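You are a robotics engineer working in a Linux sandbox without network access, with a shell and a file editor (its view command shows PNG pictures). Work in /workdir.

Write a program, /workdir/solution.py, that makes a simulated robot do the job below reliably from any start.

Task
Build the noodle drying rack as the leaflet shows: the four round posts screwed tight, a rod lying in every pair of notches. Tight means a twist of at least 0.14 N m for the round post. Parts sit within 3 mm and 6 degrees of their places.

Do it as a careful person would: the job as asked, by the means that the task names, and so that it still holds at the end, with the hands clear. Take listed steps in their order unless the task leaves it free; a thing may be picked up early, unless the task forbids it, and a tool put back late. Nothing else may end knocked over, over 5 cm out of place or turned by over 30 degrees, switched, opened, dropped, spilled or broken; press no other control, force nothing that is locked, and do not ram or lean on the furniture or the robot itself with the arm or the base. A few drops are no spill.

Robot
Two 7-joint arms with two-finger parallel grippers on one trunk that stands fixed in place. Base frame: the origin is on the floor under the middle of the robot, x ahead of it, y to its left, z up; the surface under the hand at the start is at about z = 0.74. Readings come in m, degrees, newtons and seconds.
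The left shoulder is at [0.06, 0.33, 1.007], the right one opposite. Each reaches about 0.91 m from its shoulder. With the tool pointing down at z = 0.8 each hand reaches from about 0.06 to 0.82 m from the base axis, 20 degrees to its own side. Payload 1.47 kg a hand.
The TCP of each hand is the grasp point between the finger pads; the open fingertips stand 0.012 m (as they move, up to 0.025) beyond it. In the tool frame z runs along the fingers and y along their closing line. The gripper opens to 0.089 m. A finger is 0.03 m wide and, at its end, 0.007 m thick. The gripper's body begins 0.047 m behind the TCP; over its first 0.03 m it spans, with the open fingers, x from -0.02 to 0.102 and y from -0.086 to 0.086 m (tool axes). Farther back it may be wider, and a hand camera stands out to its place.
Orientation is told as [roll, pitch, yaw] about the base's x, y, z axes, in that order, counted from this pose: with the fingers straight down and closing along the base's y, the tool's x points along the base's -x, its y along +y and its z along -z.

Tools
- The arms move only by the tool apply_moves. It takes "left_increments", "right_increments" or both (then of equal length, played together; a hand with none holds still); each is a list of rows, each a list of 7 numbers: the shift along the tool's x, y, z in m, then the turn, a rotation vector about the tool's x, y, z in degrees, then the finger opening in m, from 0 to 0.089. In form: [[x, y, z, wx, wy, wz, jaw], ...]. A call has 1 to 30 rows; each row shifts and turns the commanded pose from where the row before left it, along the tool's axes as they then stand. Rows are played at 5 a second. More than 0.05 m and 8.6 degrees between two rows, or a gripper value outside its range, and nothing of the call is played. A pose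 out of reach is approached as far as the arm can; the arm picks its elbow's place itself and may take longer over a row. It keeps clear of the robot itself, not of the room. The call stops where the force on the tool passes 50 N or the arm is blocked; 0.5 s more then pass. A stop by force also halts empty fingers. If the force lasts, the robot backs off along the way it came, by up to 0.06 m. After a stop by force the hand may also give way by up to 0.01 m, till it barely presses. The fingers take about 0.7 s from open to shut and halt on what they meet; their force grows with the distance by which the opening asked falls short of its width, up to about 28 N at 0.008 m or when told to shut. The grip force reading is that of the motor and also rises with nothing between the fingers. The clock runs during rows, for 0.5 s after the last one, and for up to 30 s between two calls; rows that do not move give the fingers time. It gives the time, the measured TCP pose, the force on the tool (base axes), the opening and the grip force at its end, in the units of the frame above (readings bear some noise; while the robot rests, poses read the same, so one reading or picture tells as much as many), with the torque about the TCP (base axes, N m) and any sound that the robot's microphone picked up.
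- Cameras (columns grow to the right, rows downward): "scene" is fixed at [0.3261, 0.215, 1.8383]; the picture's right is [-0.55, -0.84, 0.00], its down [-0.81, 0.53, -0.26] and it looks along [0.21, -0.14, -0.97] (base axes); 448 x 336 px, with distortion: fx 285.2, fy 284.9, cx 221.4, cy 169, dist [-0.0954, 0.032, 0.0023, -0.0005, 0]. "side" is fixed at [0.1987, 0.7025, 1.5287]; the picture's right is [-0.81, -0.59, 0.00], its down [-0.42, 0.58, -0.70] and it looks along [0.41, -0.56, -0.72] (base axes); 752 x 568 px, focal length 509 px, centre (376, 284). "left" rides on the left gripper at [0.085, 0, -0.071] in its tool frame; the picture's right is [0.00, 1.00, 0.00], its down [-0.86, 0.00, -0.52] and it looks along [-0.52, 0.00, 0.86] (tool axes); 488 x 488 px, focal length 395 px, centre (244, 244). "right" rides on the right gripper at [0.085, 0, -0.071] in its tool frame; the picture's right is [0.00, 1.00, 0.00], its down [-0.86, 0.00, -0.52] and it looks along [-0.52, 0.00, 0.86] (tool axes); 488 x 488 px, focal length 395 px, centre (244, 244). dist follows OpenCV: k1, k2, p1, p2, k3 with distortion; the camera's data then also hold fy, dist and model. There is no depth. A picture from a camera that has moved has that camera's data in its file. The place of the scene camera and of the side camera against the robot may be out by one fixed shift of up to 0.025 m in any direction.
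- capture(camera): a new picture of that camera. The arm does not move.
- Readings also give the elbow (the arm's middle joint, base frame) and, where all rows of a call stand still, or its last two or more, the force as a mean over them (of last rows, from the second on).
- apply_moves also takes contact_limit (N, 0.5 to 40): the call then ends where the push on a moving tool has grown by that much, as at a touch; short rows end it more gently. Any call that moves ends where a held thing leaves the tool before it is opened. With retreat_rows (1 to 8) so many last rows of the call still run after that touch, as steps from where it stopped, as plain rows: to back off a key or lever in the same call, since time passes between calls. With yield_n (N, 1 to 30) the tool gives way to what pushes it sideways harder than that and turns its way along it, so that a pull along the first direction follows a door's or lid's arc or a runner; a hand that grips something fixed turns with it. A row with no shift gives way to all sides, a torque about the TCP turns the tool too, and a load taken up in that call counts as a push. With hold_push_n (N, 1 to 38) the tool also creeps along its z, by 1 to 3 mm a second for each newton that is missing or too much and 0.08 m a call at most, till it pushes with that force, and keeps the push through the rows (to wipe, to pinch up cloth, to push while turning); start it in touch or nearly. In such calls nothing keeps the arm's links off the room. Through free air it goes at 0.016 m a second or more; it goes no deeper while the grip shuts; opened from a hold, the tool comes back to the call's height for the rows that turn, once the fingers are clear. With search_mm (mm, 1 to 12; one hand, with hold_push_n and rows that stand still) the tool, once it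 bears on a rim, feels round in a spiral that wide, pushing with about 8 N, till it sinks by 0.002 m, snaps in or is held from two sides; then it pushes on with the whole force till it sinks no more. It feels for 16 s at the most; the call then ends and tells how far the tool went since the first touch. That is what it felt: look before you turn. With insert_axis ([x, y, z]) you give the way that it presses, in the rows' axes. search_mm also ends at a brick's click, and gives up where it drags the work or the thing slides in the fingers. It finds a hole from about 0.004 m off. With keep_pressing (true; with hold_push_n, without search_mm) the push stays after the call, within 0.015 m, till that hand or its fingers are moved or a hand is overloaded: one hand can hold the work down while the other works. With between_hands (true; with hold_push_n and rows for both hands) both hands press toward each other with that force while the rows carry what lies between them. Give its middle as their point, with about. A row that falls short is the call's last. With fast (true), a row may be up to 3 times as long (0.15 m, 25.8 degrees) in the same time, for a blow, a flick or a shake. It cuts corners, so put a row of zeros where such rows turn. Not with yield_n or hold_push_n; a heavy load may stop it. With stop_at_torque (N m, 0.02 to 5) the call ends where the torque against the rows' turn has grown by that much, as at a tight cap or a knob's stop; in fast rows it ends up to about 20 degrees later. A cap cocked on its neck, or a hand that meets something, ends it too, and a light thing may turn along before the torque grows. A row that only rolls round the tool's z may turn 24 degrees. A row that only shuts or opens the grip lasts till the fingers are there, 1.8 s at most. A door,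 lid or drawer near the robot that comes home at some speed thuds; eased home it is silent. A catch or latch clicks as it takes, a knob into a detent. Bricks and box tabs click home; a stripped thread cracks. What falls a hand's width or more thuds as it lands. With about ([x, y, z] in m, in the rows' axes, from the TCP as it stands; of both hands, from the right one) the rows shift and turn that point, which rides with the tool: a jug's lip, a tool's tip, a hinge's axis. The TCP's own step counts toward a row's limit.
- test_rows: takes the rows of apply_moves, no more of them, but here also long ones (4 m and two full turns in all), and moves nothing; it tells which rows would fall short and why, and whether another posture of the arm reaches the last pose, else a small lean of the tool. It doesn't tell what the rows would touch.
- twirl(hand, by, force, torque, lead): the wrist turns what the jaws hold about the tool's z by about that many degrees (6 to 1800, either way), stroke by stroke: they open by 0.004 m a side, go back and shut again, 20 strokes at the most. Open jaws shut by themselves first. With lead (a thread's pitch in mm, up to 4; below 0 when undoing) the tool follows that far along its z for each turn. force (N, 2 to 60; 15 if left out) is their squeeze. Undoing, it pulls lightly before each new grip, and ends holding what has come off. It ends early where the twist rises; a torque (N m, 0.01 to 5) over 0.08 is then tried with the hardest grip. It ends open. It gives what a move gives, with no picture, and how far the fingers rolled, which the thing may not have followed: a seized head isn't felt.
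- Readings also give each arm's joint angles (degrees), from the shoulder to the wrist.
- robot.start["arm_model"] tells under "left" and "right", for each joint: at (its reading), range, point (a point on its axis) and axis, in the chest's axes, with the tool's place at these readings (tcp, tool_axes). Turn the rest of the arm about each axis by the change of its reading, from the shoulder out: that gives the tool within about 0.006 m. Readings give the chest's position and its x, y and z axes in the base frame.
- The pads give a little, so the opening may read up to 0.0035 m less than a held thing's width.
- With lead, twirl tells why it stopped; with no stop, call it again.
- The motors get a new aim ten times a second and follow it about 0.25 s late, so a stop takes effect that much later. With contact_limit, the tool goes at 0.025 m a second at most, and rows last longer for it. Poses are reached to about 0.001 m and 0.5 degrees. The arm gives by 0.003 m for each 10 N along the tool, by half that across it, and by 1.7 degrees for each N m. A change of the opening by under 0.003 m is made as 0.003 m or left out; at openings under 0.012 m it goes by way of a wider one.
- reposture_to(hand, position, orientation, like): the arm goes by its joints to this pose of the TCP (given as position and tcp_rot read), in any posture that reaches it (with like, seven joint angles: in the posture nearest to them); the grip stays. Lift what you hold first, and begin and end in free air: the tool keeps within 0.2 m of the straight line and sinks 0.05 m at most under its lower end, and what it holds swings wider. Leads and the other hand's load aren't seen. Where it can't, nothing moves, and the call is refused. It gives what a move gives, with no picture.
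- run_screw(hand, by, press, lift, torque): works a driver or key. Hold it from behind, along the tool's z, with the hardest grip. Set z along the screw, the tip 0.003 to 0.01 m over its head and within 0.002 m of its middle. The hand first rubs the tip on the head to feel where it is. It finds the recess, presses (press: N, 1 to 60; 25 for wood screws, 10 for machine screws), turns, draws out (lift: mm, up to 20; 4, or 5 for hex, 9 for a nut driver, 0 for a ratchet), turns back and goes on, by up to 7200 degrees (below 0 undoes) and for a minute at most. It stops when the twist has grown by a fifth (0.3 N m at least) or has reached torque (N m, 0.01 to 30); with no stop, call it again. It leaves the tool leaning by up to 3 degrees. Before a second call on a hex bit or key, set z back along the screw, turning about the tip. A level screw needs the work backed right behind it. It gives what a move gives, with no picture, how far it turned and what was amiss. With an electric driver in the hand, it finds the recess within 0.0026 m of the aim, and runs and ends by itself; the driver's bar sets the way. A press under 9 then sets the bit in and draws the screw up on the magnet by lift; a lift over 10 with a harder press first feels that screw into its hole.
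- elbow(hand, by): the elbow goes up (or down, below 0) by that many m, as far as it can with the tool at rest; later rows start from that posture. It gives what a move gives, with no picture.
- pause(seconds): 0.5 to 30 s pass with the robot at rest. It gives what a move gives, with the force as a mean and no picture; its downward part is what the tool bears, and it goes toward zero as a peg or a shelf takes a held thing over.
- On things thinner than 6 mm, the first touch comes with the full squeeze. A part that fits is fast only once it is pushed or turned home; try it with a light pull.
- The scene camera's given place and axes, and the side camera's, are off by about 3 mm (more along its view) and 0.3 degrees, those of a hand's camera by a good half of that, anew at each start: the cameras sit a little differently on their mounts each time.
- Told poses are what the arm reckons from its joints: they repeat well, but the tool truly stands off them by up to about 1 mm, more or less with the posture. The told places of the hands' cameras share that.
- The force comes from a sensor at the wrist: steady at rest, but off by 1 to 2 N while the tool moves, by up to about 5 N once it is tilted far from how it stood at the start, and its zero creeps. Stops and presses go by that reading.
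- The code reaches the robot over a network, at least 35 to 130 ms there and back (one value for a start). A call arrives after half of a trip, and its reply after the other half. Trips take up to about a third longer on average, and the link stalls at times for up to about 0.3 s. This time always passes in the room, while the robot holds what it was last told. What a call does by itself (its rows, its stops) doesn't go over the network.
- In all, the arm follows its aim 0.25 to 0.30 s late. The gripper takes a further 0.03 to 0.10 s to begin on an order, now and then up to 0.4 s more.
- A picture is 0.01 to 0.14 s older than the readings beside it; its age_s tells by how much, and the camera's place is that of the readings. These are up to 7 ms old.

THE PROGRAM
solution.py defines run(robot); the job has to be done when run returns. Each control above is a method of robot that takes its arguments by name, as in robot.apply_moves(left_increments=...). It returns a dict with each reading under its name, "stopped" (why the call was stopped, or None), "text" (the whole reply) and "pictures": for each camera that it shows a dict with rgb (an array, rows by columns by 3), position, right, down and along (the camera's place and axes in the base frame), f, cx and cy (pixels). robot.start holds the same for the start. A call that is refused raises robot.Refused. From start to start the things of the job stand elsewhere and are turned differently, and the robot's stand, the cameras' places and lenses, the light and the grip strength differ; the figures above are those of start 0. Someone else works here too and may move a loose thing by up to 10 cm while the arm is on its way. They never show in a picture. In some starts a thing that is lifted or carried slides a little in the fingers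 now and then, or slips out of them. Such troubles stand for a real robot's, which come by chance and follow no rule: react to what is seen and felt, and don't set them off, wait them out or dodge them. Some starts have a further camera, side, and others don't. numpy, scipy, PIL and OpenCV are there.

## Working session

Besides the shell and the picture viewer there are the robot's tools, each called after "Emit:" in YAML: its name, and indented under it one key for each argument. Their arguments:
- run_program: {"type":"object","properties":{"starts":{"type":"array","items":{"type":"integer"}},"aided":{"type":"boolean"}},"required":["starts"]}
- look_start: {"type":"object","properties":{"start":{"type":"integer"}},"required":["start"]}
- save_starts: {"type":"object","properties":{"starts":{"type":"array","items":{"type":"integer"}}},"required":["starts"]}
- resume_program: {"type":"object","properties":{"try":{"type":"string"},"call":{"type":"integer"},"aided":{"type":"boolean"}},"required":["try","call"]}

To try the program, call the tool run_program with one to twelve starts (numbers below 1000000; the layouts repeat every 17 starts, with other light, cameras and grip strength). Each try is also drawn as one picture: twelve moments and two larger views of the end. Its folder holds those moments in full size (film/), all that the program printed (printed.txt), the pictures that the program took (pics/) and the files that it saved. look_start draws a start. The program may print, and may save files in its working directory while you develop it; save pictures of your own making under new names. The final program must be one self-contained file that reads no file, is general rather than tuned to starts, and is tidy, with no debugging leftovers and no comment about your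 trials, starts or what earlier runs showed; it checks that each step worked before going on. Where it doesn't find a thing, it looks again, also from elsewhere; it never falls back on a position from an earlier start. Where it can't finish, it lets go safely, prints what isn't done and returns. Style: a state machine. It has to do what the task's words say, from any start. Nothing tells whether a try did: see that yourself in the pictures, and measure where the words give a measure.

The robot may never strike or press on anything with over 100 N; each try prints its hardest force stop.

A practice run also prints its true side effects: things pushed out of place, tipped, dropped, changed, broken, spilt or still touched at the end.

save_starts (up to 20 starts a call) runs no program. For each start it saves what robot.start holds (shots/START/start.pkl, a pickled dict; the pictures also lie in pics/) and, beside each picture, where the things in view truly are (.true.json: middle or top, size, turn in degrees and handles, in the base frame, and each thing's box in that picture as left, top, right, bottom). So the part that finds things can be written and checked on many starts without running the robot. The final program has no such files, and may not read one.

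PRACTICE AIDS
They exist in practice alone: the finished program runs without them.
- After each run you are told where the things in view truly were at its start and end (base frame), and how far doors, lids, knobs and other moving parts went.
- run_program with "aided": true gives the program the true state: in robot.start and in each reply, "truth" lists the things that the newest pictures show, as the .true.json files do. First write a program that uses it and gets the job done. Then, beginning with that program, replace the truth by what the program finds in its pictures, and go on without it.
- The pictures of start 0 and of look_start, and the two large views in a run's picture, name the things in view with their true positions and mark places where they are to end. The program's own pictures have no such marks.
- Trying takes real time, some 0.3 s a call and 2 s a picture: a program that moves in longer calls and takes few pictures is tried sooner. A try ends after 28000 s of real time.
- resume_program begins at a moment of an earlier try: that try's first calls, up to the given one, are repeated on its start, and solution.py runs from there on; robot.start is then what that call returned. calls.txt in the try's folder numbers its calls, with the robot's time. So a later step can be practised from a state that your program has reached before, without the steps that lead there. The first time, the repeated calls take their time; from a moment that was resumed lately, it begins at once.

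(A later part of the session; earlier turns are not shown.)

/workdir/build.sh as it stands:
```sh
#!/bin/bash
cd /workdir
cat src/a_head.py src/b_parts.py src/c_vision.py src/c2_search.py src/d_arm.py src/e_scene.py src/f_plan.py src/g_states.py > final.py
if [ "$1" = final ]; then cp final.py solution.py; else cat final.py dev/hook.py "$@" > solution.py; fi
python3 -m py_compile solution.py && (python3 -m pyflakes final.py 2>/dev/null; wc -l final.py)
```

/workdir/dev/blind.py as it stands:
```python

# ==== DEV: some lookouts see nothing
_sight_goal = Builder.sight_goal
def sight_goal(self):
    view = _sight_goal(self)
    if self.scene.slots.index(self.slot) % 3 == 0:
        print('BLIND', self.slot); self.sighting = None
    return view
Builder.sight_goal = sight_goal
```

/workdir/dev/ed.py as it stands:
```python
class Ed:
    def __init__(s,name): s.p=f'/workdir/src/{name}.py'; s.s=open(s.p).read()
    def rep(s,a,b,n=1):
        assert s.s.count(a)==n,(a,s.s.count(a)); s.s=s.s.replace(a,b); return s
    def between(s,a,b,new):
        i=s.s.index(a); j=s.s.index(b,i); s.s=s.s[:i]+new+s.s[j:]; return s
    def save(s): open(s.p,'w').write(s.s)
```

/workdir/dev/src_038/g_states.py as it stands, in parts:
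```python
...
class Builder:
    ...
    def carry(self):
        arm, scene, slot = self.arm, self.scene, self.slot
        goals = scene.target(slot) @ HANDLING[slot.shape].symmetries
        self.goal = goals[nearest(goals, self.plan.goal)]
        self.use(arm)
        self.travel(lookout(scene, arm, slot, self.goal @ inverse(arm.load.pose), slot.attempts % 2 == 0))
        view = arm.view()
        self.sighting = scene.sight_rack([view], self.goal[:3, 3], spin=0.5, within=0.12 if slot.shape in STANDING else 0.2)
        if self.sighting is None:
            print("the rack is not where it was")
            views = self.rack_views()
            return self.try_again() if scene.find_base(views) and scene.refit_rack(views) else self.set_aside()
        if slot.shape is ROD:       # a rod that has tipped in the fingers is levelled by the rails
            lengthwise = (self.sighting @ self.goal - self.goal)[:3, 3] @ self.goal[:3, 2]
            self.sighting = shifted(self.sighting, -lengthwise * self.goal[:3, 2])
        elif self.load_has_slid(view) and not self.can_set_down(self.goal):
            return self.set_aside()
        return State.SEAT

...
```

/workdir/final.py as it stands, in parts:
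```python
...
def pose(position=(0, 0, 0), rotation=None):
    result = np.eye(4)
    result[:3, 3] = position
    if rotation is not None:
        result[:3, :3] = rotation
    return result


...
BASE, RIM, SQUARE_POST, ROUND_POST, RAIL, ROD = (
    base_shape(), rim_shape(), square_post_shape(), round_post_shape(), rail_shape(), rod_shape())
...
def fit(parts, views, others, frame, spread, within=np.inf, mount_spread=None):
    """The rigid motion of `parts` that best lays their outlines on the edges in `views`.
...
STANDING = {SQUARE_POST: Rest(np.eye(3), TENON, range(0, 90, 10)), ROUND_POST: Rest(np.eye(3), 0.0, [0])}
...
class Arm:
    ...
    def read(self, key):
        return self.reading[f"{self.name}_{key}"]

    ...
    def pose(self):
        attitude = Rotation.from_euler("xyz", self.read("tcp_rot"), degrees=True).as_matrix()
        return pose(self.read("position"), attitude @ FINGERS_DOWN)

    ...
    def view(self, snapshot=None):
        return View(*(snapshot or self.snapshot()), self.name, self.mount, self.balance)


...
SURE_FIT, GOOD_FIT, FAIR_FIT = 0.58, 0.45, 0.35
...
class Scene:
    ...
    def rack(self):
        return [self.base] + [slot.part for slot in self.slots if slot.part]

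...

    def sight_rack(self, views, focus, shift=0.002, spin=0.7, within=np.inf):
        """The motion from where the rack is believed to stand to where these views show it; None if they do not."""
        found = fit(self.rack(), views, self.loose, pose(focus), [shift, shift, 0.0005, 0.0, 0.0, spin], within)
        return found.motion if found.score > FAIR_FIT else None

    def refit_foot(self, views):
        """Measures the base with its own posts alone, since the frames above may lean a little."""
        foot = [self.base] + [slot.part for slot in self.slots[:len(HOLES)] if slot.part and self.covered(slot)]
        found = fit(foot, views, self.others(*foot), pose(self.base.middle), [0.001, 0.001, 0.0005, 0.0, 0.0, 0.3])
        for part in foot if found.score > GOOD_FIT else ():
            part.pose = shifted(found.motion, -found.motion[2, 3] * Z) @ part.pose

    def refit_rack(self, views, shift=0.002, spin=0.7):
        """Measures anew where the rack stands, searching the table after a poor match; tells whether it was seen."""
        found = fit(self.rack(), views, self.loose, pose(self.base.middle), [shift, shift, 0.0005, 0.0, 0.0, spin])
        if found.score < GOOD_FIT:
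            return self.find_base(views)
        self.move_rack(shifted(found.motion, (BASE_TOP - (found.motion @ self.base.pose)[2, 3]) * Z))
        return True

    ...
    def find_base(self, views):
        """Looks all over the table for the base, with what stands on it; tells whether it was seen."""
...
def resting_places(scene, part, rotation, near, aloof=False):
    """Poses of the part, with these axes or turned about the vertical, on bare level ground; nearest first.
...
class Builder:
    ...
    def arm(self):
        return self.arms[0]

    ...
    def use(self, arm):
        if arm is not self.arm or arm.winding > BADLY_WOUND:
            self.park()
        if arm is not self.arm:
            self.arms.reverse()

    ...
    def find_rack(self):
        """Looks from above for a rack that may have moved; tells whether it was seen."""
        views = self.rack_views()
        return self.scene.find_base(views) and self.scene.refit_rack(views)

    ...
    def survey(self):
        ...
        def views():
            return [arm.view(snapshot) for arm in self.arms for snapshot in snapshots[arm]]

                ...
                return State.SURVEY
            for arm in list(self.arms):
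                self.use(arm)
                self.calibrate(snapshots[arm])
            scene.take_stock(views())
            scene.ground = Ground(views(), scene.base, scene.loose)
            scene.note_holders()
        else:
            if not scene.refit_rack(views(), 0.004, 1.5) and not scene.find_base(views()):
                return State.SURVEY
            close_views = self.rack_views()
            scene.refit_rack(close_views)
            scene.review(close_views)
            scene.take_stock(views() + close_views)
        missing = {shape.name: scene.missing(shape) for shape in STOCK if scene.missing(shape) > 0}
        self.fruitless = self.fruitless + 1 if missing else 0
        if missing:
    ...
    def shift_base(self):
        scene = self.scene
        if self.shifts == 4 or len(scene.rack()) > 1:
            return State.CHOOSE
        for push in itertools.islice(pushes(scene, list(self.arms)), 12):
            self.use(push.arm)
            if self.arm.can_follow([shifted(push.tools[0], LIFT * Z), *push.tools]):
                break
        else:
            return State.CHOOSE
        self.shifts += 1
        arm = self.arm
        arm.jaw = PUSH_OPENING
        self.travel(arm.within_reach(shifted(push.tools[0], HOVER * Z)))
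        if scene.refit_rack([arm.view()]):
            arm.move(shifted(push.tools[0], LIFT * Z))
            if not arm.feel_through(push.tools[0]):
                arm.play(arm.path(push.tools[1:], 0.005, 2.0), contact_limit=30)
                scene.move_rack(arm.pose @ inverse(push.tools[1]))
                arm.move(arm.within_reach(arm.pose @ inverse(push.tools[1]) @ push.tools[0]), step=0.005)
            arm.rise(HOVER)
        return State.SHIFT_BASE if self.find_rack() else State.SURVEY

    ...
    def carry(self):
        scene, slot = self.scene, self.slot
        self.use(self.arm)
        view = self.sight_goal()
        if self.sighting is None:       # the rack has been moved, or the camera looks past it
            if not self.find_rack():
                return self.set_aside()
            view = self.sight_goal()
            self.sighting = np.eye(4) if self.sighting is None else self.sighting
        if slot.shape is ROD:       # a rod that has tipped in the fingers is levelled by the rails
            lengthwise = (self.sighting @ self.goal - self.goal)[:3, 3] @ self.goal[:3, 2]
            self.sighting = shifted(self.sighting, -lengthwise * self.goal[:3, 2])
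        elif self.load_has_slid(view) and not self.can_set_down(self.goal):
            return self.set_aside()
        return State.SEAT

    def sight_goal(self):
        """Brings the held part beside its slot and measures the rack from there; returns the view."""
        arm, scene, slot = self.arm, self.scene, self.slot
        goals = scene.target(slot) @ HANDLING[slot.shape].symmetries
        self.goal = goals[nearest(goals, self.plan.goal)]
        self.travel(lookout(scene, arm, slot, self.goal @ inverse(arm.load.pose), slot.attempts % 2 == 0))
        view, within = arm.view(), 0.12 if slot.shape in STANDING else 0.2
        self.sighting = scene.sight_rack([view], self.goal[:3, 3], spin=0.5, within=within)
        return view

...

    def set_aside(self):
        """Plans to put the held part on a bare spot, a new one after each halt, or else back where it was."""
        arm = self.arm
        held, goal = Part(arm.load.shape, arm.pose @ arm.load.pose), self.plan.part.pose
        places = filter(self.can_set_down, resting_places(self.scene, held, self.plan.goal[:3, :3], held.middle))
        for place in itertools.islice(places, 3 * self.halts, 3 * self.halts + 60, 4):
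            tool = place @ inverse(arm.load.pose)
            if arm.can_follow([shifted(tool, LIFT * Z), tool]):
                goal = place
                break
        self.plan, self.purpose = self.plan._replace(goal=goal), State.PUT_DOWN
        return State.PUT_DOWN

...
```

```bash
cd /workdir; python3 - <<'E'
exec(open('dev/ed.py').read())
Ed('e_scene').between("    def sight_rack(self","    def refit_foot",'''    def sight_rack(self, view, focus, within=np.inf):
        """The small motion from where the rack is believed to stand to where the view shows it; None if it does not."""
        found = fit(self.rack(), [view], self.loose, pose(focus), [0.002, 0.002, 0.0005, 0.0, 0.0, 0.5], within)
        return found.motion if found.score > FAIR_FIT else None

''').save()
e=Ed('g_states')
e.rep("if not scene.refit_rack(views(), 0.004, 1.5) and not scene.find_base(views()):","if not scene.refit_rack(views(), 0.004, 1.5):")
e.rep("        if scene.refit_rack([arm.view()]):\n","        if scene.sight_rack(arm.view(), scene.base.middle) is not None:\n")
e.rep("""        view, within = arm.view(), 0.12 if slot.shape in STANDING else 0.2
        self.sighting = scene.sight_rack([view], self.goal[:3, 3], spin=0.5, within=within)
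""","""        view = arm.view()
        self.sighting = scene.sight_rack(view, self.goal[:3, 3], within=0.12 if slot.shape in STANDING else 0.2)
""")
e.rep("""            if not self.find_rack():
                return self.set_aside()
""","""            if not self.find_rack():
                return self.set_aside(near=self.plan.part.middle)
""")
e.rep('''    def set_aside(self):
''','''    def set_aside(self, near=None):
''')
e.rep('''        places = filter(self.can_set_down, resting_places(self.scene, held, self.plan.goal[:3, :3], held.middle))
''','''        near = held.middle if near is None else near
        places = filter(self.can_set_down, resting_places(self.scene, held, self.plan.goal[:3, :3], near))
''')
e.rep("""        scene, slot = self.scene, self.slot
        self.use(self.arm)
""","""        self.use(self.arm)
""")
e.rep("""        if slot.shape is ROD:       # a rod that has tipped in""","""        if self.slot.shape is ROD:      # a rod that has tipped in""")
e.save()
E
./build.sh; grep -n "sight_rack\|refit_rack\|find_base\|self.base or\|base is None" src/*.py dev/hook.py; awk 'length>120' final.py; python3 -m pyflakes final.py 2>&1 | head; cat dev/r11.py; cat dev/hook.py
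```

```text
2313 final.py
src/e_scene.py:232:    def sight_rack(self, view, focus, within=np.inf):
src/e_scene.py:244:    def refit_rack(self, views, shift=0.002, spin=0.7):
src/e_scene.py:248:            return self.find_base(views)
src/e_scene.py:257:    def find_base(self, views):
src/g_states.py:112:        return self.scene.find_base(views) and self.scene.refit_rack(views)
src/g_states.py:173:            if not scene.find_base(views()):
src/g_states.py:182:            if not scene.refit_rack(views(), 0.004, 1.5):
src/g_states.py:185:            scene.refit_rack(close_views)
src/g_states.py:208:        if scene.sight_rack(arm.view(), scene.base.middle) is not None:
src/g_states.py:278:            if not scene.refit_rack(self.rack_views([(0, 0)])):
src/g_states.py:390:        self.sighting = scene.sight_rack(view, self.goal[:3, 3], within=0.12 if slot.shape in STANDING else 0.2)
src/g_states.py:548:        if not scene.refit_rack(views):
python3.13: No module named pyflakes
"""every find_base call of recorded runs: new result against old"""
import sys,glob,time,copy; sys.path.insert(0,'/workdir/dev')
import replay,numpy as np,pickle,io,contextlib
new=replay.module('/workdir/final.py')
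for run in sorted(glob.glob('/workdir/runs/03[178]_*'))[::-1][int(sys.argv[1])::2]:
    m=replay.module(run+'/solution.py'); r=replay.Fake(run,190 if '038_start3052' in run else 95)
    old=m.Scene.find_base; out=[]
    def find_base(sc,views):
        s2=new.Scene()
        if sc.base: s2.base=new.Part(new.BASE,sc.base.pose.copy())
        sco=[]; f0=new.fit
        def fit(*a,**k):
            f=f0(*a,**k); sco.append((f.score*(f.seen>300),(f.motion@a[0][0].pose)[:2,3])); return f
        new.fit=fit; t=time.process_time(); ok2=s2.find_base(views); t=time.process_time()-t; new.fit=f0
        ok=old(sc,views)
        d=[new.length(p-s2.base.pose[:2,3]) for s,p in sco[:-1]]
        out.append('%s%s %.1fmm %.2f/%.2f %.0fs'%('TF'[not ok],'TF'[not ok2],1000*new.length((sc.base.pose-s2.base.pose)[:3,3]),max(s for s,_ in sco[:-1]),max(s for (s,_),x in zip(sco,d) if x>0.006),t))
        return ok
    m.Scene.find_base=find_base
    with contextlib.redirect_stdout(io.StringIO()): m.run(r,dump=False)
    print(run[14:],*out,sep=' | ',flush=True)


# ==== DEV HOOK
import pickle, time, traceback, sys
np.set_printoptions(precision=4, suppress=True, linewidth=200)
LOG = []
class Recorder:
    def __init__(s, robot):
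        s.r = robot; s.start = robot.start; s.Refused = robot.Refused; s.calls = []; s.t = 0.0; s.truth = robot.start.get('truth')
        s.first = s.pack(robot.start); s.n = 0
    def pack(s, reply):
        out = {k: v for k, v in reply.items() if k not in ('pictures',)}
        out['pictures'] = {c: {**{k: v for k, v in p.items() if k != 'rgb'}, 'png': cv2.imencode('.png', p['rgb'])[1]} for c, p in (reply.get('pictures') or {}).items()}
        return out
    def __getattr__(s, name):
        def call(**kw):
            s.n += 1
            try:
                reply = getattr(s.r, name)(**kw)
            except s.r.Refused as e:
                s.calls.append((name, kw, str(e))); log('REFUSED', name, e); raise
            s.calls.append((name, kw, s.pack(reply))); s.t = reply.get('time_s', s.t)
            if reply.get('truth'): s.truth = reply['truth']
            if name == 'apply_moves':
                h = 'left' if 'left_increments' in kw else 'right'
                extra = [l for l in reply['text'].split('\n') if not l.startswith(('left', 'right', 'chest', 'time_s', 'stopped', 'truth')) and l.strip()]
                opts = {k: v for k, v in kw.items() if 'increments' not in k}
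                log('   ', h[0], len(kw[h + '_increments']), 'p', reply[h + '_position'], reply[h + '_tcp_rot'], 'F', reply[h + '_ft_force'], 'T', reply[h + '_ft_torque'], 'w', reply[h + '_width'], 'j', np.round(reply[h + '_joint angles'])[[0, 2, 6]].astype(int), opts or '', (reply['stopped'] or '')[:90], str(extra)[:300] if extra else '')
            elif name == 'test_rows' and any('short' in k for k in reply): log('    test_rows', reply['text'][:200])
            elif name == 'reposture_to': log('    reposture', kw['hand'], reply[kw['hand'] + '_position'], reply[kw['hand'] + '_tcp_rot'], reply[kw['hand'] + '_joint angles'], reply['stopped'] or '')
            elif name == 'capture': log('    capture', kw['camera'])
            return reply
        return call
REC = None
def log(*a):
    LOG.append('%4d %7.1f ' % (REC.n, REC.t) + ' '.join(str(x) for x in a))
_print = print
def print(*a):
    log('PRINT', *a); _print('%.0f' % REC.t, *a)
_fit = fit
VERBOSE = [True]
def fit(parts, views, others, frame, spread, *a, **k):
    f = _fit(parts, views, others, frame, spread, *a, **k)
    if VERBOSE[0]:
        c = frame[:3, 3]
        log('      fit', parts[0].shape.name, len(parts), 'views', len(views), 'score %.2f' % f.score, f.seen, 'at', c, 'd', np.round((carried(f.motion, c) - c) * 1000, 1), np.round(rotation_vector(f.motion[:3, :3]), 1))
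    return f
_find_loose = Scene.find_loose
def find_loose(self, views, shape, floors, rests, tries):
    VERBOSE[0] = False; t = time.process_time()
    r = _find_loose(self, views, shape, floors, rests, tries)
    log('      searched', shape.name, floors, '%.0fs' % (time.process_time() - t), sorted([round(s, 2) for s, _ in r], reverse=True)[:12])
    VERBOSE[0] = True
    return r
_admit = Scene.admit
def admit(self, matches, least):
    n = len(self.loose); _admit(self, matches, least)
    for p in self.loose[n:]:
        log('      found', p.shape.name, p.middle, 'axis', p.pose[:3, 2], 'x', p.pose[:3, 0], '%.2f' % [s for s, q in matches if q is p][0])
Scene.admit = admit
Scene.find_loose = find_loose
def _wrap(name):
    f = getattr(Builder, name)
    def g(self, *a):
        log(name.upper(), self.arm.name, self.slot or '')
        if name == 'approach':
            p = self.plan; log('    plan', p.arm.name, p.part.middle, 'cost %.1f' % p.cost, 'lean', lean_of(p.part.pose @ inverse(p.grip)), lean_of(p.goal @ inverse(p.grip)), 'grip', p.grip[:3, 3], self.purpose.name)
        if STOP(self, name): raise KeyboardInterrupt
        try:
            r = f(self, *a)
        except (Halted, REC.Refused):
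            raise
        except Exception:
            _print(traceback.format_exc()[-1200:]); log(traceback.format_exc()); raise
        if name == 'final_twist': log('    twist %.3f' % r); TW.append(round(float(r), 2))
        return r
    setattr(Builder, name, g)
TW = []
def STOP(self, name): return False
for _n in [s.name.lower() for s in State if s is not State.DONE] + ['final_twist', 'set_aside']: _wrap(_n)
BUILDER = None
def run(robot, dump=True):
    global REC, BUILDER
    REC = Recorder(robot); t = time.time(); c = time.process_time()
    BUILDER = b = Builder(REC)
    try:
        b.run()
    except KeyboardInterrupt:
        pass
    except Exception:
        _print(traceback.format_exc()[-1500:]); log(traceback.format_exc())
    finally:
        _print('sim %.0fs real %.0fs cpu %.0fs calls %d surveys %d halts %d shifts %d twists %s' % (REC.t, time.time() - t, time.process_time() - c, REC.n, b.surveys, b.halts, b.shifts, TW))
        if dump:
            open('log.txt', 'w').write('\n'.join(LOG) + '\n')
            pickle.dump((REC.first, REC.calls), open('calls.pkl', 'wb'))
```

```bash
cd /workdir; ./build.sh dev/blind.py; (timeout 1500 python3 dev/r11.py 0 > /tmp/b0 2>&1; timeout 1500 python3 dev/r11.py 1 > /tmp/b1 2>&1) > /dev/null 2>&1 &
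sleep 1; echo started
```

```text
2313 final.py
started
```

Emit:
run_program:
  starts: [149,3052,3074]
  aided: true

```text
start 149: the program ran to its end; ended at 1797 s after 847 calls; force stops 0; side effects: none; picture: runs/040_start149/film.png
truly, at the start (base frame, m): noodle rack base middle [0.519, 0.071, 0.753], turned -91.0 degrees; square post middle [0.643, -0.14, 0.817], turned -90.0 degrees; square post middle [0.643, -0.2, 0.817], turned -90.0 degrees; square post middle [0.643, -0.26, 0.817], turned -90.0 degrees; square post middle [0.643, -0.32, 0.817], turned -90.0 degrees; notched rail middle [0.448, -0.14, 0.76], turned -90.0 degrees; notched rail middle [0.448, -0.2, 0.76], turned -90.0 degrees; notched rail middle [0.448, -0.26, 0.76], turned -90.0 degrees; notched rail middle [0.448, -0.32, 0.76], turned -90.0 degrees; drying rod middle [0.497, 0.527, 0.762], turned -1.0 degrees; drying rod middle [0.497, 0.495, 0.762], turned -1.0 degrees; drying rod middle [0.497, 0.463, 0.762], turned -1.0 degrees; drying rod middle [0.497, 0.431, 0.762], turned -1.0 degrees; drying rod middle [0.496, 0.399, 0.762], turned -1.0 degrees; drying rod middle [0.496, 0.367, 0.762], turned -1.0 degrees; drying rod middle [0.496, 0.335, 0.762], turned -1.0 degrees
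truly, at the end (base frame, m): noodle rack base middle [0.519, 0.071, 0.753], turned -91.0 degrees; square post middle [0.605, 0.195, 0.82], turned -94.0 degrees; square post middle [0.435, 0.197, 0.82], turned -4.0 degrees; square post middle [0.602, -0.055, 0.82], turned -94.0 degrees; square post middle [0.432, -0.053, 0.82], turned -94.0 degrees; notched rail middle [0.522, 0.195, 0.873], turned -91.0 degrees; notched rail middle [0.518, -0.054, 0.873], turned -90.0 degrees; notched rail middle [0.52, 0.196, 0.984], turned -91.0 degrees; notched rail middle [0.517, -0.054, 0.984], turned -91.0 degrees; drying rod middle [0.467, 0.072, 0.994], turned -91.0 degrees; drying rod middle [0.502, 0.072, 0.994], turned -91.0 degrees; drying rod middle [0.536, 0.071, 0.994], turned -91.0 degrees; drying rod middle [0.569, 0.071, 0.994], turned -91.0 degrees; drying rod middle [0.468, 0.072, 0.883], turned -91.0 degrees; drying rod middle [0.503, 0.071, 0.883], turned -91.0 degrees; drying rod middle [0.536, 0.071, 0.883], turned -91.0 degrees
196 BLIND step 2, square post at [0.125, 0.085, 0.0] on the base
217 BLIND step 2, square post at [0.125, 0.085, 0.0] on the base
262 BLIND step 2, square post at [-0.125, -0.085, 0.0] on the base
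281 BLIND step 2, square post at [-0.125, -0.085, 0.0] on the base
332 step 2, square post at [-0.125, 0.085, 0.0] on the base: it does not go in
479 BLIND step 4, rod at [0.0, -0.051, 0.117] on the base
500 BLIND step 4, rod at [0.0, -0.051, 0.117] on the base
621 BLIND step 4, rod at [0.0, 0.051, 0.117] on the base
645 BLIND step 4, rod at [0.0, 0.051, 0.117] on the base
686 BLIND step 5, round post at [0.125, -0.085, 0.111] on the base
711 BLIND step 5, round post at [0.125, -0.085, 0.111] on the base
1466 BLIND step 6, rail at [0.125, 0.0, 0.206] on the base
1494 BLIND step 6, rail at [0.125, 0.0, 0.206] on the base
1682 BLIND step 7, rod at [0.0, 0.017, 0.228] on the base
1716 BLIND step 7, rod at [0.0, 0.017, 0.228] on the base
1797 the rack is built
sim 1797s real 1356s cpu 135s calls 847 surveys 1 halts 0 shifts 0 twists [0.2, 0.22, 0.25, 0.2]

start 3052: the program ran to its end; ended at 1247 s after 600 calls; force stops 0; side effects: noodle leg3 on the floor; picture: runs/040_start3052/film.png
truly, at the start (base frame, m): noodle rack base middle [0.658, -0.022, 0.753], turned -1.0 degrees; square post middle [0.793, -0.24, 0.817], turned -90.0 degrees; square post middle [0.793, -0.3, 0.817], turned -90.0 degrees; square post middle [0.793, -0.36, 0.817], turned -90.0 degrees; square post middle [0.793, -0.42, 0.817], turned -90.0 degrees; notched rail middle [0.598, -0.24, 0.76], turned -90.0 degrees; notched rail middle [0.598, -0.3, 0.76], turned -90.0 degrees; notched rail middle [0.575, -0.346, 0.76], turned -89.0 degrees; notched rail middle [0.565, -0.467, 0.76], turned -71.0 degrees; drying rod middle [0.655, 0.422, 0.762], turned 0.0 degrees; drying rod middle [0.655, 0.39, 0.762], turned 0.0 degrees; drying rod middle [0.655, 0.358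, 0.762], turned 0.0 degrees; drying rod middle [0.655, 0.326, 0.762], turned 0.0 degrees; drying rod middle [0.655, 0.294, 0.762], turned 0.0 degrees; drying rod middle [0.655, 0.262, 0.762], turned 0.0 degrees; drying rod middle [0.655, 0.23, 0.762], turned 0.0 degrees
truly, at the end (base frame, m): noodle rack base middle [0.624, -0.02, 0.753], turned -10.0 degrees; square post middle [0.762, 0.041, 0.82], turned -99.0 degrees; square post middle [0.732, -0.126, 0.82], turned -100.0 degrees; square post middle [0.516, 0.086, 0.82], turned -11.0 degrees; square post middle [0.257, -0.124, 0.029], turned 100.0 degrees; notched rail middle [0.598, -0.24, 0.76], turned -90.0 degrees; notched rail middle [0.598, -0.3, 0.76], turned -90.0 degrees; notched rail middle [0.575, -0.346, 0.76], turned -89.0 degrees; notched rail middle [0.565, -0.467, 0.76], turned -71.0 degrees; drying rod middle [0.655, 0.422, 0.762], turned 0.0 degrees; drying rod middle [0.655, 0.39, 0.762], turned 0.0 degrees; drying rod middle [0.655, 0.358, 0.762], turned 0.0 degrees; drying rod middle [0.655, 0.326, 0.762], turned 0.0 degrees; drying rod middle [0.655, 0.294, 0.762], turned 0.0 degrees; drying rod middle [0.655, 0.262, 0.762], turned 0.0 degrees; drying rod middle [0.655, 0.23, 0.762], turned 0.0 degrees
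ing it over its place and look at both: stopped in row 5 (right hand): the held thing left the tool; the commanded pose is now the measured one
290 a square post slipped out of the fingers
446 BLIND step 2, square post at [-0.125, -0.085, 0.0] on the base
464 BLIND step 2, square post at [-0.125, -0.085, 0.0] on the base
487 step 2, square post at [-0.125, -0.085, 0.0] on the base: it does not go in
491 BLIND step 2, square post at [-0.125, -0.085, 0.0] on the base
507 BLIND step 2, square post at [-0.125, -0.085, 0.0] on the base
543 step 2, square post at [-0.125, -0.085, 0.0] on the base: not seen there
588 not found: {'square post': 1}
662 not found: {'square post': 1}
780 a square post is not where it was seen
831 not found: {'square post': 1}
907 not found: {'square post': 1}
981 not found: {'square post': 1}
981 step 2, square post at [-0.125, -0.085, 0.0] on the base: no way to get a part there
1059 not found: {'square post': 1}
1059 step 2, square post at [-0.125, -0.085, 0.0] on the base: no way to get a part there
1133 not found: {'square post': 1}
1133 step 2, square post at [-0.125, -0.085, 0.0] on the base: no way to get a part there
1210 not found: {'square post': 1}
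1247 not done: step 2, square post at [-0.125, -0.085, 0.0] on the base is missing
not done: step 3, rail at [-0.125, 0.0, 0.095] on the base is missing
not done: step 3, rail at [0.125, 0.0, 0.095] on the base is missing
not done: step 4, rod at [0.0, -0.051, 0.117] on the base is missing
not done: step 4, rod at [0.0, -0.017, 0.117] on the base is missing
not done: step 4, rod at [0.0, 0.017, 0.117] on the base is missing
not done: step 4, rod at [0.0, 0.051, 0.117] on the base is missing
not done: step 5, round post at [-0.125, -0.085, 0.111] on the base is missing
not done: step 5, round post at [-0.125, 0.085, 0.111] on the base is missing
not done: step 5, round post at [0.125, -0.085, 0.111] on the base is missing
not done: step 5, round post at [0.125, 0.085, 0.111] on the base is missing
not done: step 6, rail at [-0.125, 0.0, 0.206] on the base is missing
not done: step 6, rail at [0.125, 0.0, 0.206] on the base is missing
not done: step 7, rod at [0.0, -0.051, 0.228] on the base is missing
not done: step 7, rod at [0.0, -0.017, 0.228] on the base is missing
not done: step 7, rod at [0.0, 0.017, 0.228] on the base is missing
not done: step 7, rod at [0.0, 0.051, 0.228] on the base is missing
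sim 1247s real 1174s cpu 465s calls 600 surveys 11 halts 1 shifts 1 twists []

start 3074: the program ran to its end; ended at 2245 s after 1123 calls; force stops 0; side effects: none; picture: runs/040_start3074/film.png
truly, at the start (base frame, m): noodle rack base middle [0.699, 0.039, 0.753], turned -81.0 degrees; square post middle [0.793, -0.19, 0.817], turned -90.0 degrees; square post middle [0.793, -0.25, 0.817], turned -90.0 degrees; square post middle [0.793, -0.31, 0.817], turned -90.0 degrees; square post middle [0.793, -0.37, 0.817], turned -90.0 degrees; notched rail middle [0.598, -0.19, 0.76], turned -90.0 degrees; notched rail middle [0.598, -0.25, 0.76], turned -90.0 degrees; notched rail middle [0.598, -0.31, 0.76], turned -90.0 degrees; notched rail middle [0.558, -0.365, 0.76], turned 90.0 degrees; drying rod middle [0.637, 0.476, 0.762], turned 3.0 degrees; drying rod middle [0.638, 0.444, 0.762], turned 3.0 degrees; drying rod middle [0.64, 0.412, 0.762], turned 3.0 degrees; drying rod middle [0.641, 0.381, 0.762], turned 3.0 degrees; drying rod middle [0.643, 0.349, 0.762], turned 3.0 degrees; drying rod middle [0.644, 0.317, 0.762], turned 3.0 degrees; drying rod middle [0.646, 0.285, 0.762], turned 3.0 degrees
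truly, at the end (base frame, m): noodle rack base middle [0.575, 0.027, 0.753], turned -85.0 degrees; square post middle [0.647, 0.16, 0.82], turned -87.0 degrees; square post middle [0.671, -0.089, 0.82], turned -88.0 degrees; square post middle [0.502, -0.106, 0.82], turned 2.0 degrees; square post middle [0.479, 0.143, 0.82], turned -87.0 degrees; notched rail middle [0.563, 0.15, 0.873], turned -84.0 degrees; notched rail middle [0.588, -0.098, 0.873], turned -84.0 degrees; notched rail middle [0.562, 0.151, 0.984], turned -84.0 degrees; notched rail middle [0.587, -0.098, 0.984], turned 95.0 degrees; drying rod middle [0.523, 0.02, 0.994], turned -84.0 degrees; drying rod middle [0.557, 0.023, 0.994], turned -84.0 degrees; drying rod middle [0.591, 0.026, 0.994], turned -84.0 degrees; drying rod middle [0.626, 0.03, 0.994], turned -84.0 degrees; drying rod middle [0.524, 0.022, 0.883], turned -84.0 degrees; drying rod middle [0.558, 0.026, 0.883], turned -84.0 degrees; drying rod middle [0.591, 0.029, 0.883], turned -84.0 degrees
243 BLIND step 2, square post at [0.125, 0.085, 0.0] on the base
263 BLIND step 2, square post at [0.125, 0.085, 0.0] on the base
286 stopped while trying to take the part: the fingers lost their hold
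288 a square post slipped out of the fingers
375 BLIND step 2, square post at [-0.125, -0.085, 0.0] on the base
396 BLIND step 2, square post at [-0.125, -0.085, 0.0] on the base
402 step 2, square post at [-0.125, -0.085, 0.0] on the base: it does not go in
405 BLIND step 2, square post at [-0.125, -0.085, 0.0] on the base
425 BLIND step 2, square post at [-0.125, -0.085, 0.0] on the base
430 step 2, square post at [-0.125, -0.085, 0.0] on the base: it does not go in
492 step 2, square post at [-0.125, -0.085, 0.0] on the base: no way to get a part there
582 BLIND step 2, square post at [-0.125, -0.085, 0.0] on the base
603 BLIND step 2, square post at [-0.125, -0.085, 0.0] on the base
726 BLIND step 4, rod at [0.0, 0.051, 0.117] on the base
747 BLIND step 4, rod at [0.0, 0.051, 0.117] on the base
868 BLIND step 4, rod at [0.0, -0.051, 0.117] on the base
890 BLIND step 4, rod at [0.0, -0.051, 0.117] on the base
1553 BLIND step 5, round post at [0.125, -0.085, 0.111] on the base
1580 BLIND step 5, round post at [0.125, -0.085, 0.111] on the base
1810 stopped while trying to bring it over its place and look at both: stopped in row 7 (right hand): the held thing left the tool; the commanded pose is now the measured one
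1811 a rail slipped out of the fingers
1934 BLIND step 6, rail at [0.125, 0.0, 0.206] on the base
1964 BLIND step 6, rail at [0.125, 0.0, 0.206] on the base
2099 BLIND step 7, rod at [0.0, 0.017, 0.228] on the base
2129 BLIND step 7, rod at [0.0, 0.017, 0.228] on the base
2245 the rack is built
sim 2245s real 1676s cpu 241s calls 1123 surveys 4 halts 2 shifts 2 twists [0.21, 0.2, 0.26, 0.21]
```

```bash
cd /workdir; cat /tmp/b0 /tmp/b1; grep -n "PRINT" runs/040_start3052/log.txt | head -14 | cut -c1-200
```

```text
038_start3074 | TT 0.0mm 0.60/0.34 3s | TT 0.0mm 0.79/0.45 2s | TT 0.0mm 0.78/0.44 3s
038_start151 | TT 0.0mm 0.78/0.44 3s | TT 0.0mm 0.77/0.44 3s
037_start3095 | TT 0.0mm 0.70/0.39 3s | TT 0.0mm 0.86/0.46 2s
037_start3071 | TT 0.5mm 0.72/0.44 3s | TT 0.0mm 0.91/0.51 2s
037_start3052 | TT 0.0mm 0.79/0.42 3s | TT 0.0mm 0.81/0.25 2s
037_start151 | TT 0.0mm 0.75/0.44 3s | TT 0.0mm 0.80/0.44 3s
037_start149 | TT 0.0mm 0.73/0.44 3s
037_start147 | TT 0.0mm 0.87/0.51 4s | TT 0.0mm 0.92/0.50 3s
031_start136 | TT 0.0mm 0.71/0.44 3s | TT 0.0mm 0.86/0.44 3s
038_start3052 | TT 0.0mm 0.75/0.41 4s | TT 0.0mm 0.86/0.47 2s | FT 0.1mm 0.64/0.29 2s
038_start136 | TT 0.0mm 0.69/0.43 3s | TT 0.0mm 0.84/0.43 2s
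037_start3074 | TT 0.0mm 0.58/0.36 3s | TT 0.0mm 0.80/0.48 2s | TT 0.0mm 0.79/0.45 3s
037_start3060 | TT 0.0mm 0.72/0.39 3s | TT 0.0mm 0.90/0.49 2s
037_start152 | TT 0.0mm 0.70/0.40 3s | TT 0.0mm 0.82/0.44 3s | TT 0.0mm 0.85/0.47 2s
037_start150 | TT 0.0mm 0.61/0.38 3s | TT 0.0mm 0.81/0.44 3s | TT 0.0mm 0.79/0.44 3s
037_start148 | TT 0.2mm 0.55/0.40 4s | TT 0.0mm 0.73/0.37 2s
037_start140 | TT 0.0mm 0.70/0.45 3s | TT 0.0mm 0.91/0.48 3s
031_start135 | TT 0.0mm 0.72/0.37 4s
165:  77   165.4 PRINT BLIND step 2, square post at [0.125, 0.085, 0.0] on the base
199:  87   183.8 PRINT BLIND step 2, square post at [0.125, 0.085, 0.0] on the base
287: 136   289.2 PRINT stopped while trying to bring it over its place and look at both: stopped in row 5 (right hand): the held thing left the tool; the commanded pose is now the measured one
290: 137   290.2 PRINT a square post slipped out of the fingers
440: 224   446.5 PRINT BLIND step 2, square post at [-0.125, -0.085, 0.0] on the base
474: 234   463.6 PRINT BLIND step 2, square post at [-0.125, -0.085, 0.0] on the base
482: 237   487.1 PRINT step 2, square post at [-0.125, -0.085, 0.0] on the base: it does not go in
489: 241   490.7 PRINT BLIND step 2, square post at [-0.125, -0.085, 0.0] on the base
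523: 251   506.9 PRINT BLIND step 2, square post at [-0.125, -0.085, 0.0] on the base
559: 267   542.9 PRINT step 2, square post at [-0.125, -0.085, 0.0] on the base: not seen there
649: 304   588.5 PRINT not found: {'square post': 1}
740: 339   662.4 PRINT not found: {'square post': 1}
840: 381   779.5 PRINT a square post is not where it was seen
929: 417   830.7 PRINT not found: {'square post': 1}
```

```bash
cd /workdir; dev/lg 040_start3052 216 262 190 | grep -v "fit base 1 views\|fit base 4 views 4"
```

```text
 216 428.3 APPROACH left step 2 square post at [-0.125 -0.085 0.0]
 216 428.3 plan left [ 0.6057 -0.0128 0.7758] cost 12.3 lean [-22.9618 -39.8618] [42.7412 -7.6827] grip [-0.0543 0. 0.086 ] CARRY
 217 433.1 l 17 p [0.6268 0.0239 0.8667] [0.8 -45.9 -121.2] F [-1.1 0.5 0.4] T [-0.01 -0.14 0.12] w 0.0372 j [ 1 22 66] 
 218 433.1 fit square post 1 views 1 score 0.55 97 at [ 0.6057 -0.0128 0.7758] d [-0.9 -2.9 0.3] [-0.1 0.1 0.3]
 218 433.1 GRASP left step 2 square post at [-0.125 -0.085 0.0]
 219 438.4 l 19 p [0.6245 0.0194 0.7952] [0.8 -45.9 -120.7] F [-1.3 0.3 0.6] T [0.03 -0.15 0.12] w 0.0372 j [ 2 22 62] cl4.0 
 220 438.4 fit square post 1 views 1 score 0.81 38 at [ 0.6048 -0.0157 0.7761] d [-0.4 -0.2 0.8] [ 0.3 -0.1 -0.4]
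 221 439.6 l 1 p [0.6246 0.0195 0.7951] [0.8 -46.0 -120.7] F [-1.0 0.3 0.5] T [0.02 -0.13 0.13] w 0.0221 j [ 2 22 62] 
 222 440.9 l 3 p [0.6245 0.0194 0.8303] [0.8 -46.0 -120.7] F [-1.4 0.4 0.4] T [0.04 -0.18 0.14] w 0.0221 j [ 2 22 64] 
 222 440.9 CARRY left step 2 square post at [-0.125 -0.085 0.0]
 223 446.5 l 25 p [0.4622 -0.1181 0.9153] [0.6 43.1 170.0] F [0.7 -0.2 0.3] T [0.04 0.17 0.0] w 0.0221 j [54 -1 98] 
 224 446.5 fit base 4 views 1 score 0.58 62 at [ 0.486 -0.0823 0.766 ] d [-0.1 0.1 -0. ] [0. 0. 0.]
 224 446.5 PRINT BLIND step 2 square post at [-0.125 -0.085 0.0]
 225 450.4 l 15 p [0.491 -0.0701 1.1031] [0.2 28.1 159.6] F [0.2 0.0 0.5] T [0.04 0.1 -0.02] w 0.0221 j [46 1 33] 
 227 452.5 l 7 p [0.4897 0.0549 1.103] [0.2 27.8 164.5] F [0.1 -0.1 0.0] T [0.03 0.05 -0.01] w 0.0221 j [40 -4 27] 
 229 454.8 l 7 p [0.6176 0.0522 1.1033] [0.2 27.8 167.4] F [0.6 0.0 0.1] T [0.01 0.12 -0.02] w 0.0221 j [36 -8 19] 
 231 456.9 l 7 p [0.6175 -0.0725 1.1032] [-0.2 28.1 162.3] F [0.5 -0.4 0.3] T [0.05 0.11 -0.01] w 0.0221 j [41 -4 24] 
 233 463.6 l 20 p [0.4618 -0.1179 0.914] [0.6 43.0 170.2] F [0.5 0.1 0.6] T [0.0 0.17 -0.04] w 0.0221 j [62 -9 97] 
 234 463.6 fit base 4 views 1 score 0.57 62 at [ 0.486 -0.0824 0.766 ] d [ 0. 0.2 -0. ] [ 0. 0. -0.1]
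 234 463.6 PRINT BLIND step 2 square post at [-0.125 -0.085 0.0]
 234 463.6 fit square post 1 views 1 score 0.68 19 at [ 0.4712 -0.1197 0.9038] d [-0.3 -0.6 -0.3] [ 0.2 -0.1 -0. ]
 234 463.6 fit square post 1 views 1 score 0.68 18 at [ 0.4712 -0.1197 0.9038] d [-0.3 -0.6 2.6] [ 0.2 -0.1 -0. ]
 234 463.6 fit square post 1 views 1 score 0.74 14 at [ 0.4712 -0.1197 0.9038] d [-0.2 -0.1 2.3] [-0. -0.4 -0. ]
 234 463.6 SEAT left step 2 square post at [-0.125 -0.085 0.0]
 235 467.6 l 16 p [0.4698 -0.0779 0.8854] [0.8 43.4 170.3] F [0.7 0.1 0.2] T [0.0 0.15 -0.03] w 0.0221 j [ 60 -12 106] cl8.0 
 236 469.9 l 13 p [0.4702 -0.0786 0.8771] [0.8 43.4 170.4] F [0.5 0.1 1.4] T [0.02 0.18 -0.03] w 0.0221 j [ 60 -12 108] cl8.0 TOUCH 9
 237 487.1 l 5 p [0.4679 -0.0811 0.8733] [0.9 44.0 173.4] F [3.0 1.8 7.4] T [0.15 -0.15 0.01] w 0.0221 j [ 60 -11 110] {'hold_push_n': 8.0 'search_mm': 4} ['the left tool went since the firs
 237 487.1 PRINT step 2 square post at [-0.125 -0.085 0.0]: it does not go in
 238 488.3 l 3 p [0.4646 -0.0815 0.9027] [1.0 43.0 173.4] F [0.7 -0.2 0.2] T [0.04 0.16 0.0] w 0.0221 j [ 59 -9 102] 
 239 489.1 l 1 p [0.4686 -0.0814 0.9091] [0.9 44.2 173.3] F [0.8 0.0 0.3] T [0.01 0.17 -0.03] w 0.0221 j [ 59 -9 103] 
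 239 489.1 CARRY left step 2 square post at [-0.125 -0.085 0.0]
 240 490.7 l 5 p [0.5056 -0.0443 0.9156] [1.0 43.3 170.5] F [0.8 0.2 0.1] T [0.0 0.15 -0.03] w 0.0221 j [ 54 -12 96] 
 241 490.7 fit base 4 views 1 score 0.67 32 at [ 0.486 -0.0824 0.766 ] d [ 0. 0.2 -0. ] [ 0. 0. -0.1]
 241 490.7 PRINT BLIND step 2 square post at [-0.125 -0.085 0.0]
 242 494.5 l 15 p [0.4909 -0.0708 1.1034] [0.0 28.2 159.0] F [0.4 0.1 0.1] T [0.0 0.11 -0.03] w 0.0221 j [54 -7 32] 
 244 496.7 l 7 p [0.4899 0.055 1.1036] [-0.1 28.0 164.1] F [0.7 0.1 0.1] T [0.01 0.12 -0.01] w 0.0221 j [ 52 -15 30] 
 246 498.9 l 7 p [0.6173 0.0522 1.1037] [0.1 28.2 167.1] F [0.5 0.0 0.2] T [0.0 0.13 -0.01] w 0.0221 j [ 47 -20 18] 
 248 501.1 l 7 p [0.6189 -0.0716 1.1033] [-0.2 28.2 162.9] F [0.5 0.2 0.3] T [-0.01 0.13 -0.03] w 0.0221 j [ 50 -15 22] 
 250 506.9 l 17 p [0.5055 -0.0438 0.9155] [0.6 42.8 170.2] F [0.9 0.0 0.3] T [0.02 0.18 -0.03] w 0.0221 j [ 63 -22 93] 
 251 506.9 fit base 4 views 1 score 0.73 35 at [ 0.4859 -0.0823 0.766 ] d [-0.2 -0.1 0. ] [ 0. 0. -0.]
 251 506.9 PRINT BLIND step 2 square post at [-0.125 -0.085 0.0]
 251 506.9 fit square post 1 views 1 score 0.76 14 at [ 0.5148 -0.0456 0.9052] d [-1. 0.4 0.2] [-0.2 -0.5 0. ]
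 251 506.9 fit square post 1 views 1 score 0.74 14 at [ 0.5148 -0.0456 0.9052] d [-1.1 0.4 4.1] [-0.1 -0.5 0. ]
 251 506.9 fit square post 1 views 1 score 0.71 14 at [ 0.5148 -0.0456 0.9052] d [-1.1 0.3 3.6] [-0.3 -1.4 0. ]
 251 506.9 SEAT left step 2 square post at [-0.125 -0.085 0.0]
 252 511.1 l 17 p [0.4692 -0.0786 0.8857] [0.5 42.8 170.1] F [0.7 0.1 0.3] T [0.0 0.16 -0.04] w 0.0221 j [ 67 -20 103] cl8.0 
 253 513.6 l 13 p [0.4702 -0.0788 0.8752] [0.9 42.8 170.5] F [0.4 0.5 1.4] T [0.01 0.14 -0.04] w 0.0221 j [ 67 -20 106] cl8.0 TOUCH 9
 254 530.8 l 5 p [0.4673 -0.0788 0.8704] [1.4 42.9 173.1] F [-1.9 -0.1 9.6] T [-0.03 0.17 -0.03] w 0.0221 j [ 67 -19 108] {'hold_push_n': 8.0 'search_mm': 4} ['the left tool went since the f
 255 532.1 l 3 p [0.468 -0.0757 0.8652] [1.1 42.4 172.9] F [0.6 -0.2 0.7] T [0.03 0.15 -0.01] w 0.0372 j [ 66 -19 108] ['heard: thud thud']
 256 533.7 l 5 p [0.447 -0.0757 0.8917] [1.4 42.9 173.1] F [0.8 0.0 0.9] T [0.01 0.2 -0.03] w 0.0372 j [ 68 -17 106] 
 257 535.1 l 4 p [0.4474 -0.0761 0.9374] [1.4 42.9 173.1] F [1.0 0.1 0.5] T [0.0 0.16 -0.04] w 0.0372 j [ 67 -16 97] 
 257 535.1 CHECK left step 2 square post at [-0.125 -0.085 0.0]
 258 535.1 fit square post 1 views 1 score 0.13 55 at [ 0.4859 -0.0823 0.8245] d [-1.9 4.4 -0. ] [-0.2 -0. -0. ]
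 258 535.1 INSPECT left step 2 square post at [-0.125 -0.085 0.0]
 259 536.9 l 5 p [0.4906 -0.0706 1.1021] [0.0 27.8 159.4] F [0.4 0.0 0.1] T [-0.02 0.06 -0.02] w 0.0889 j [ 60 -14 32] 
 261 538.4 l 4 p [0.4894 0.0537 1.1036] [-0.1 28.3 164.2] F [0.5 0.4 0.7] T [0.0 0.11 -0.02] w 0.0889 j [ 59 -20 32] 
```

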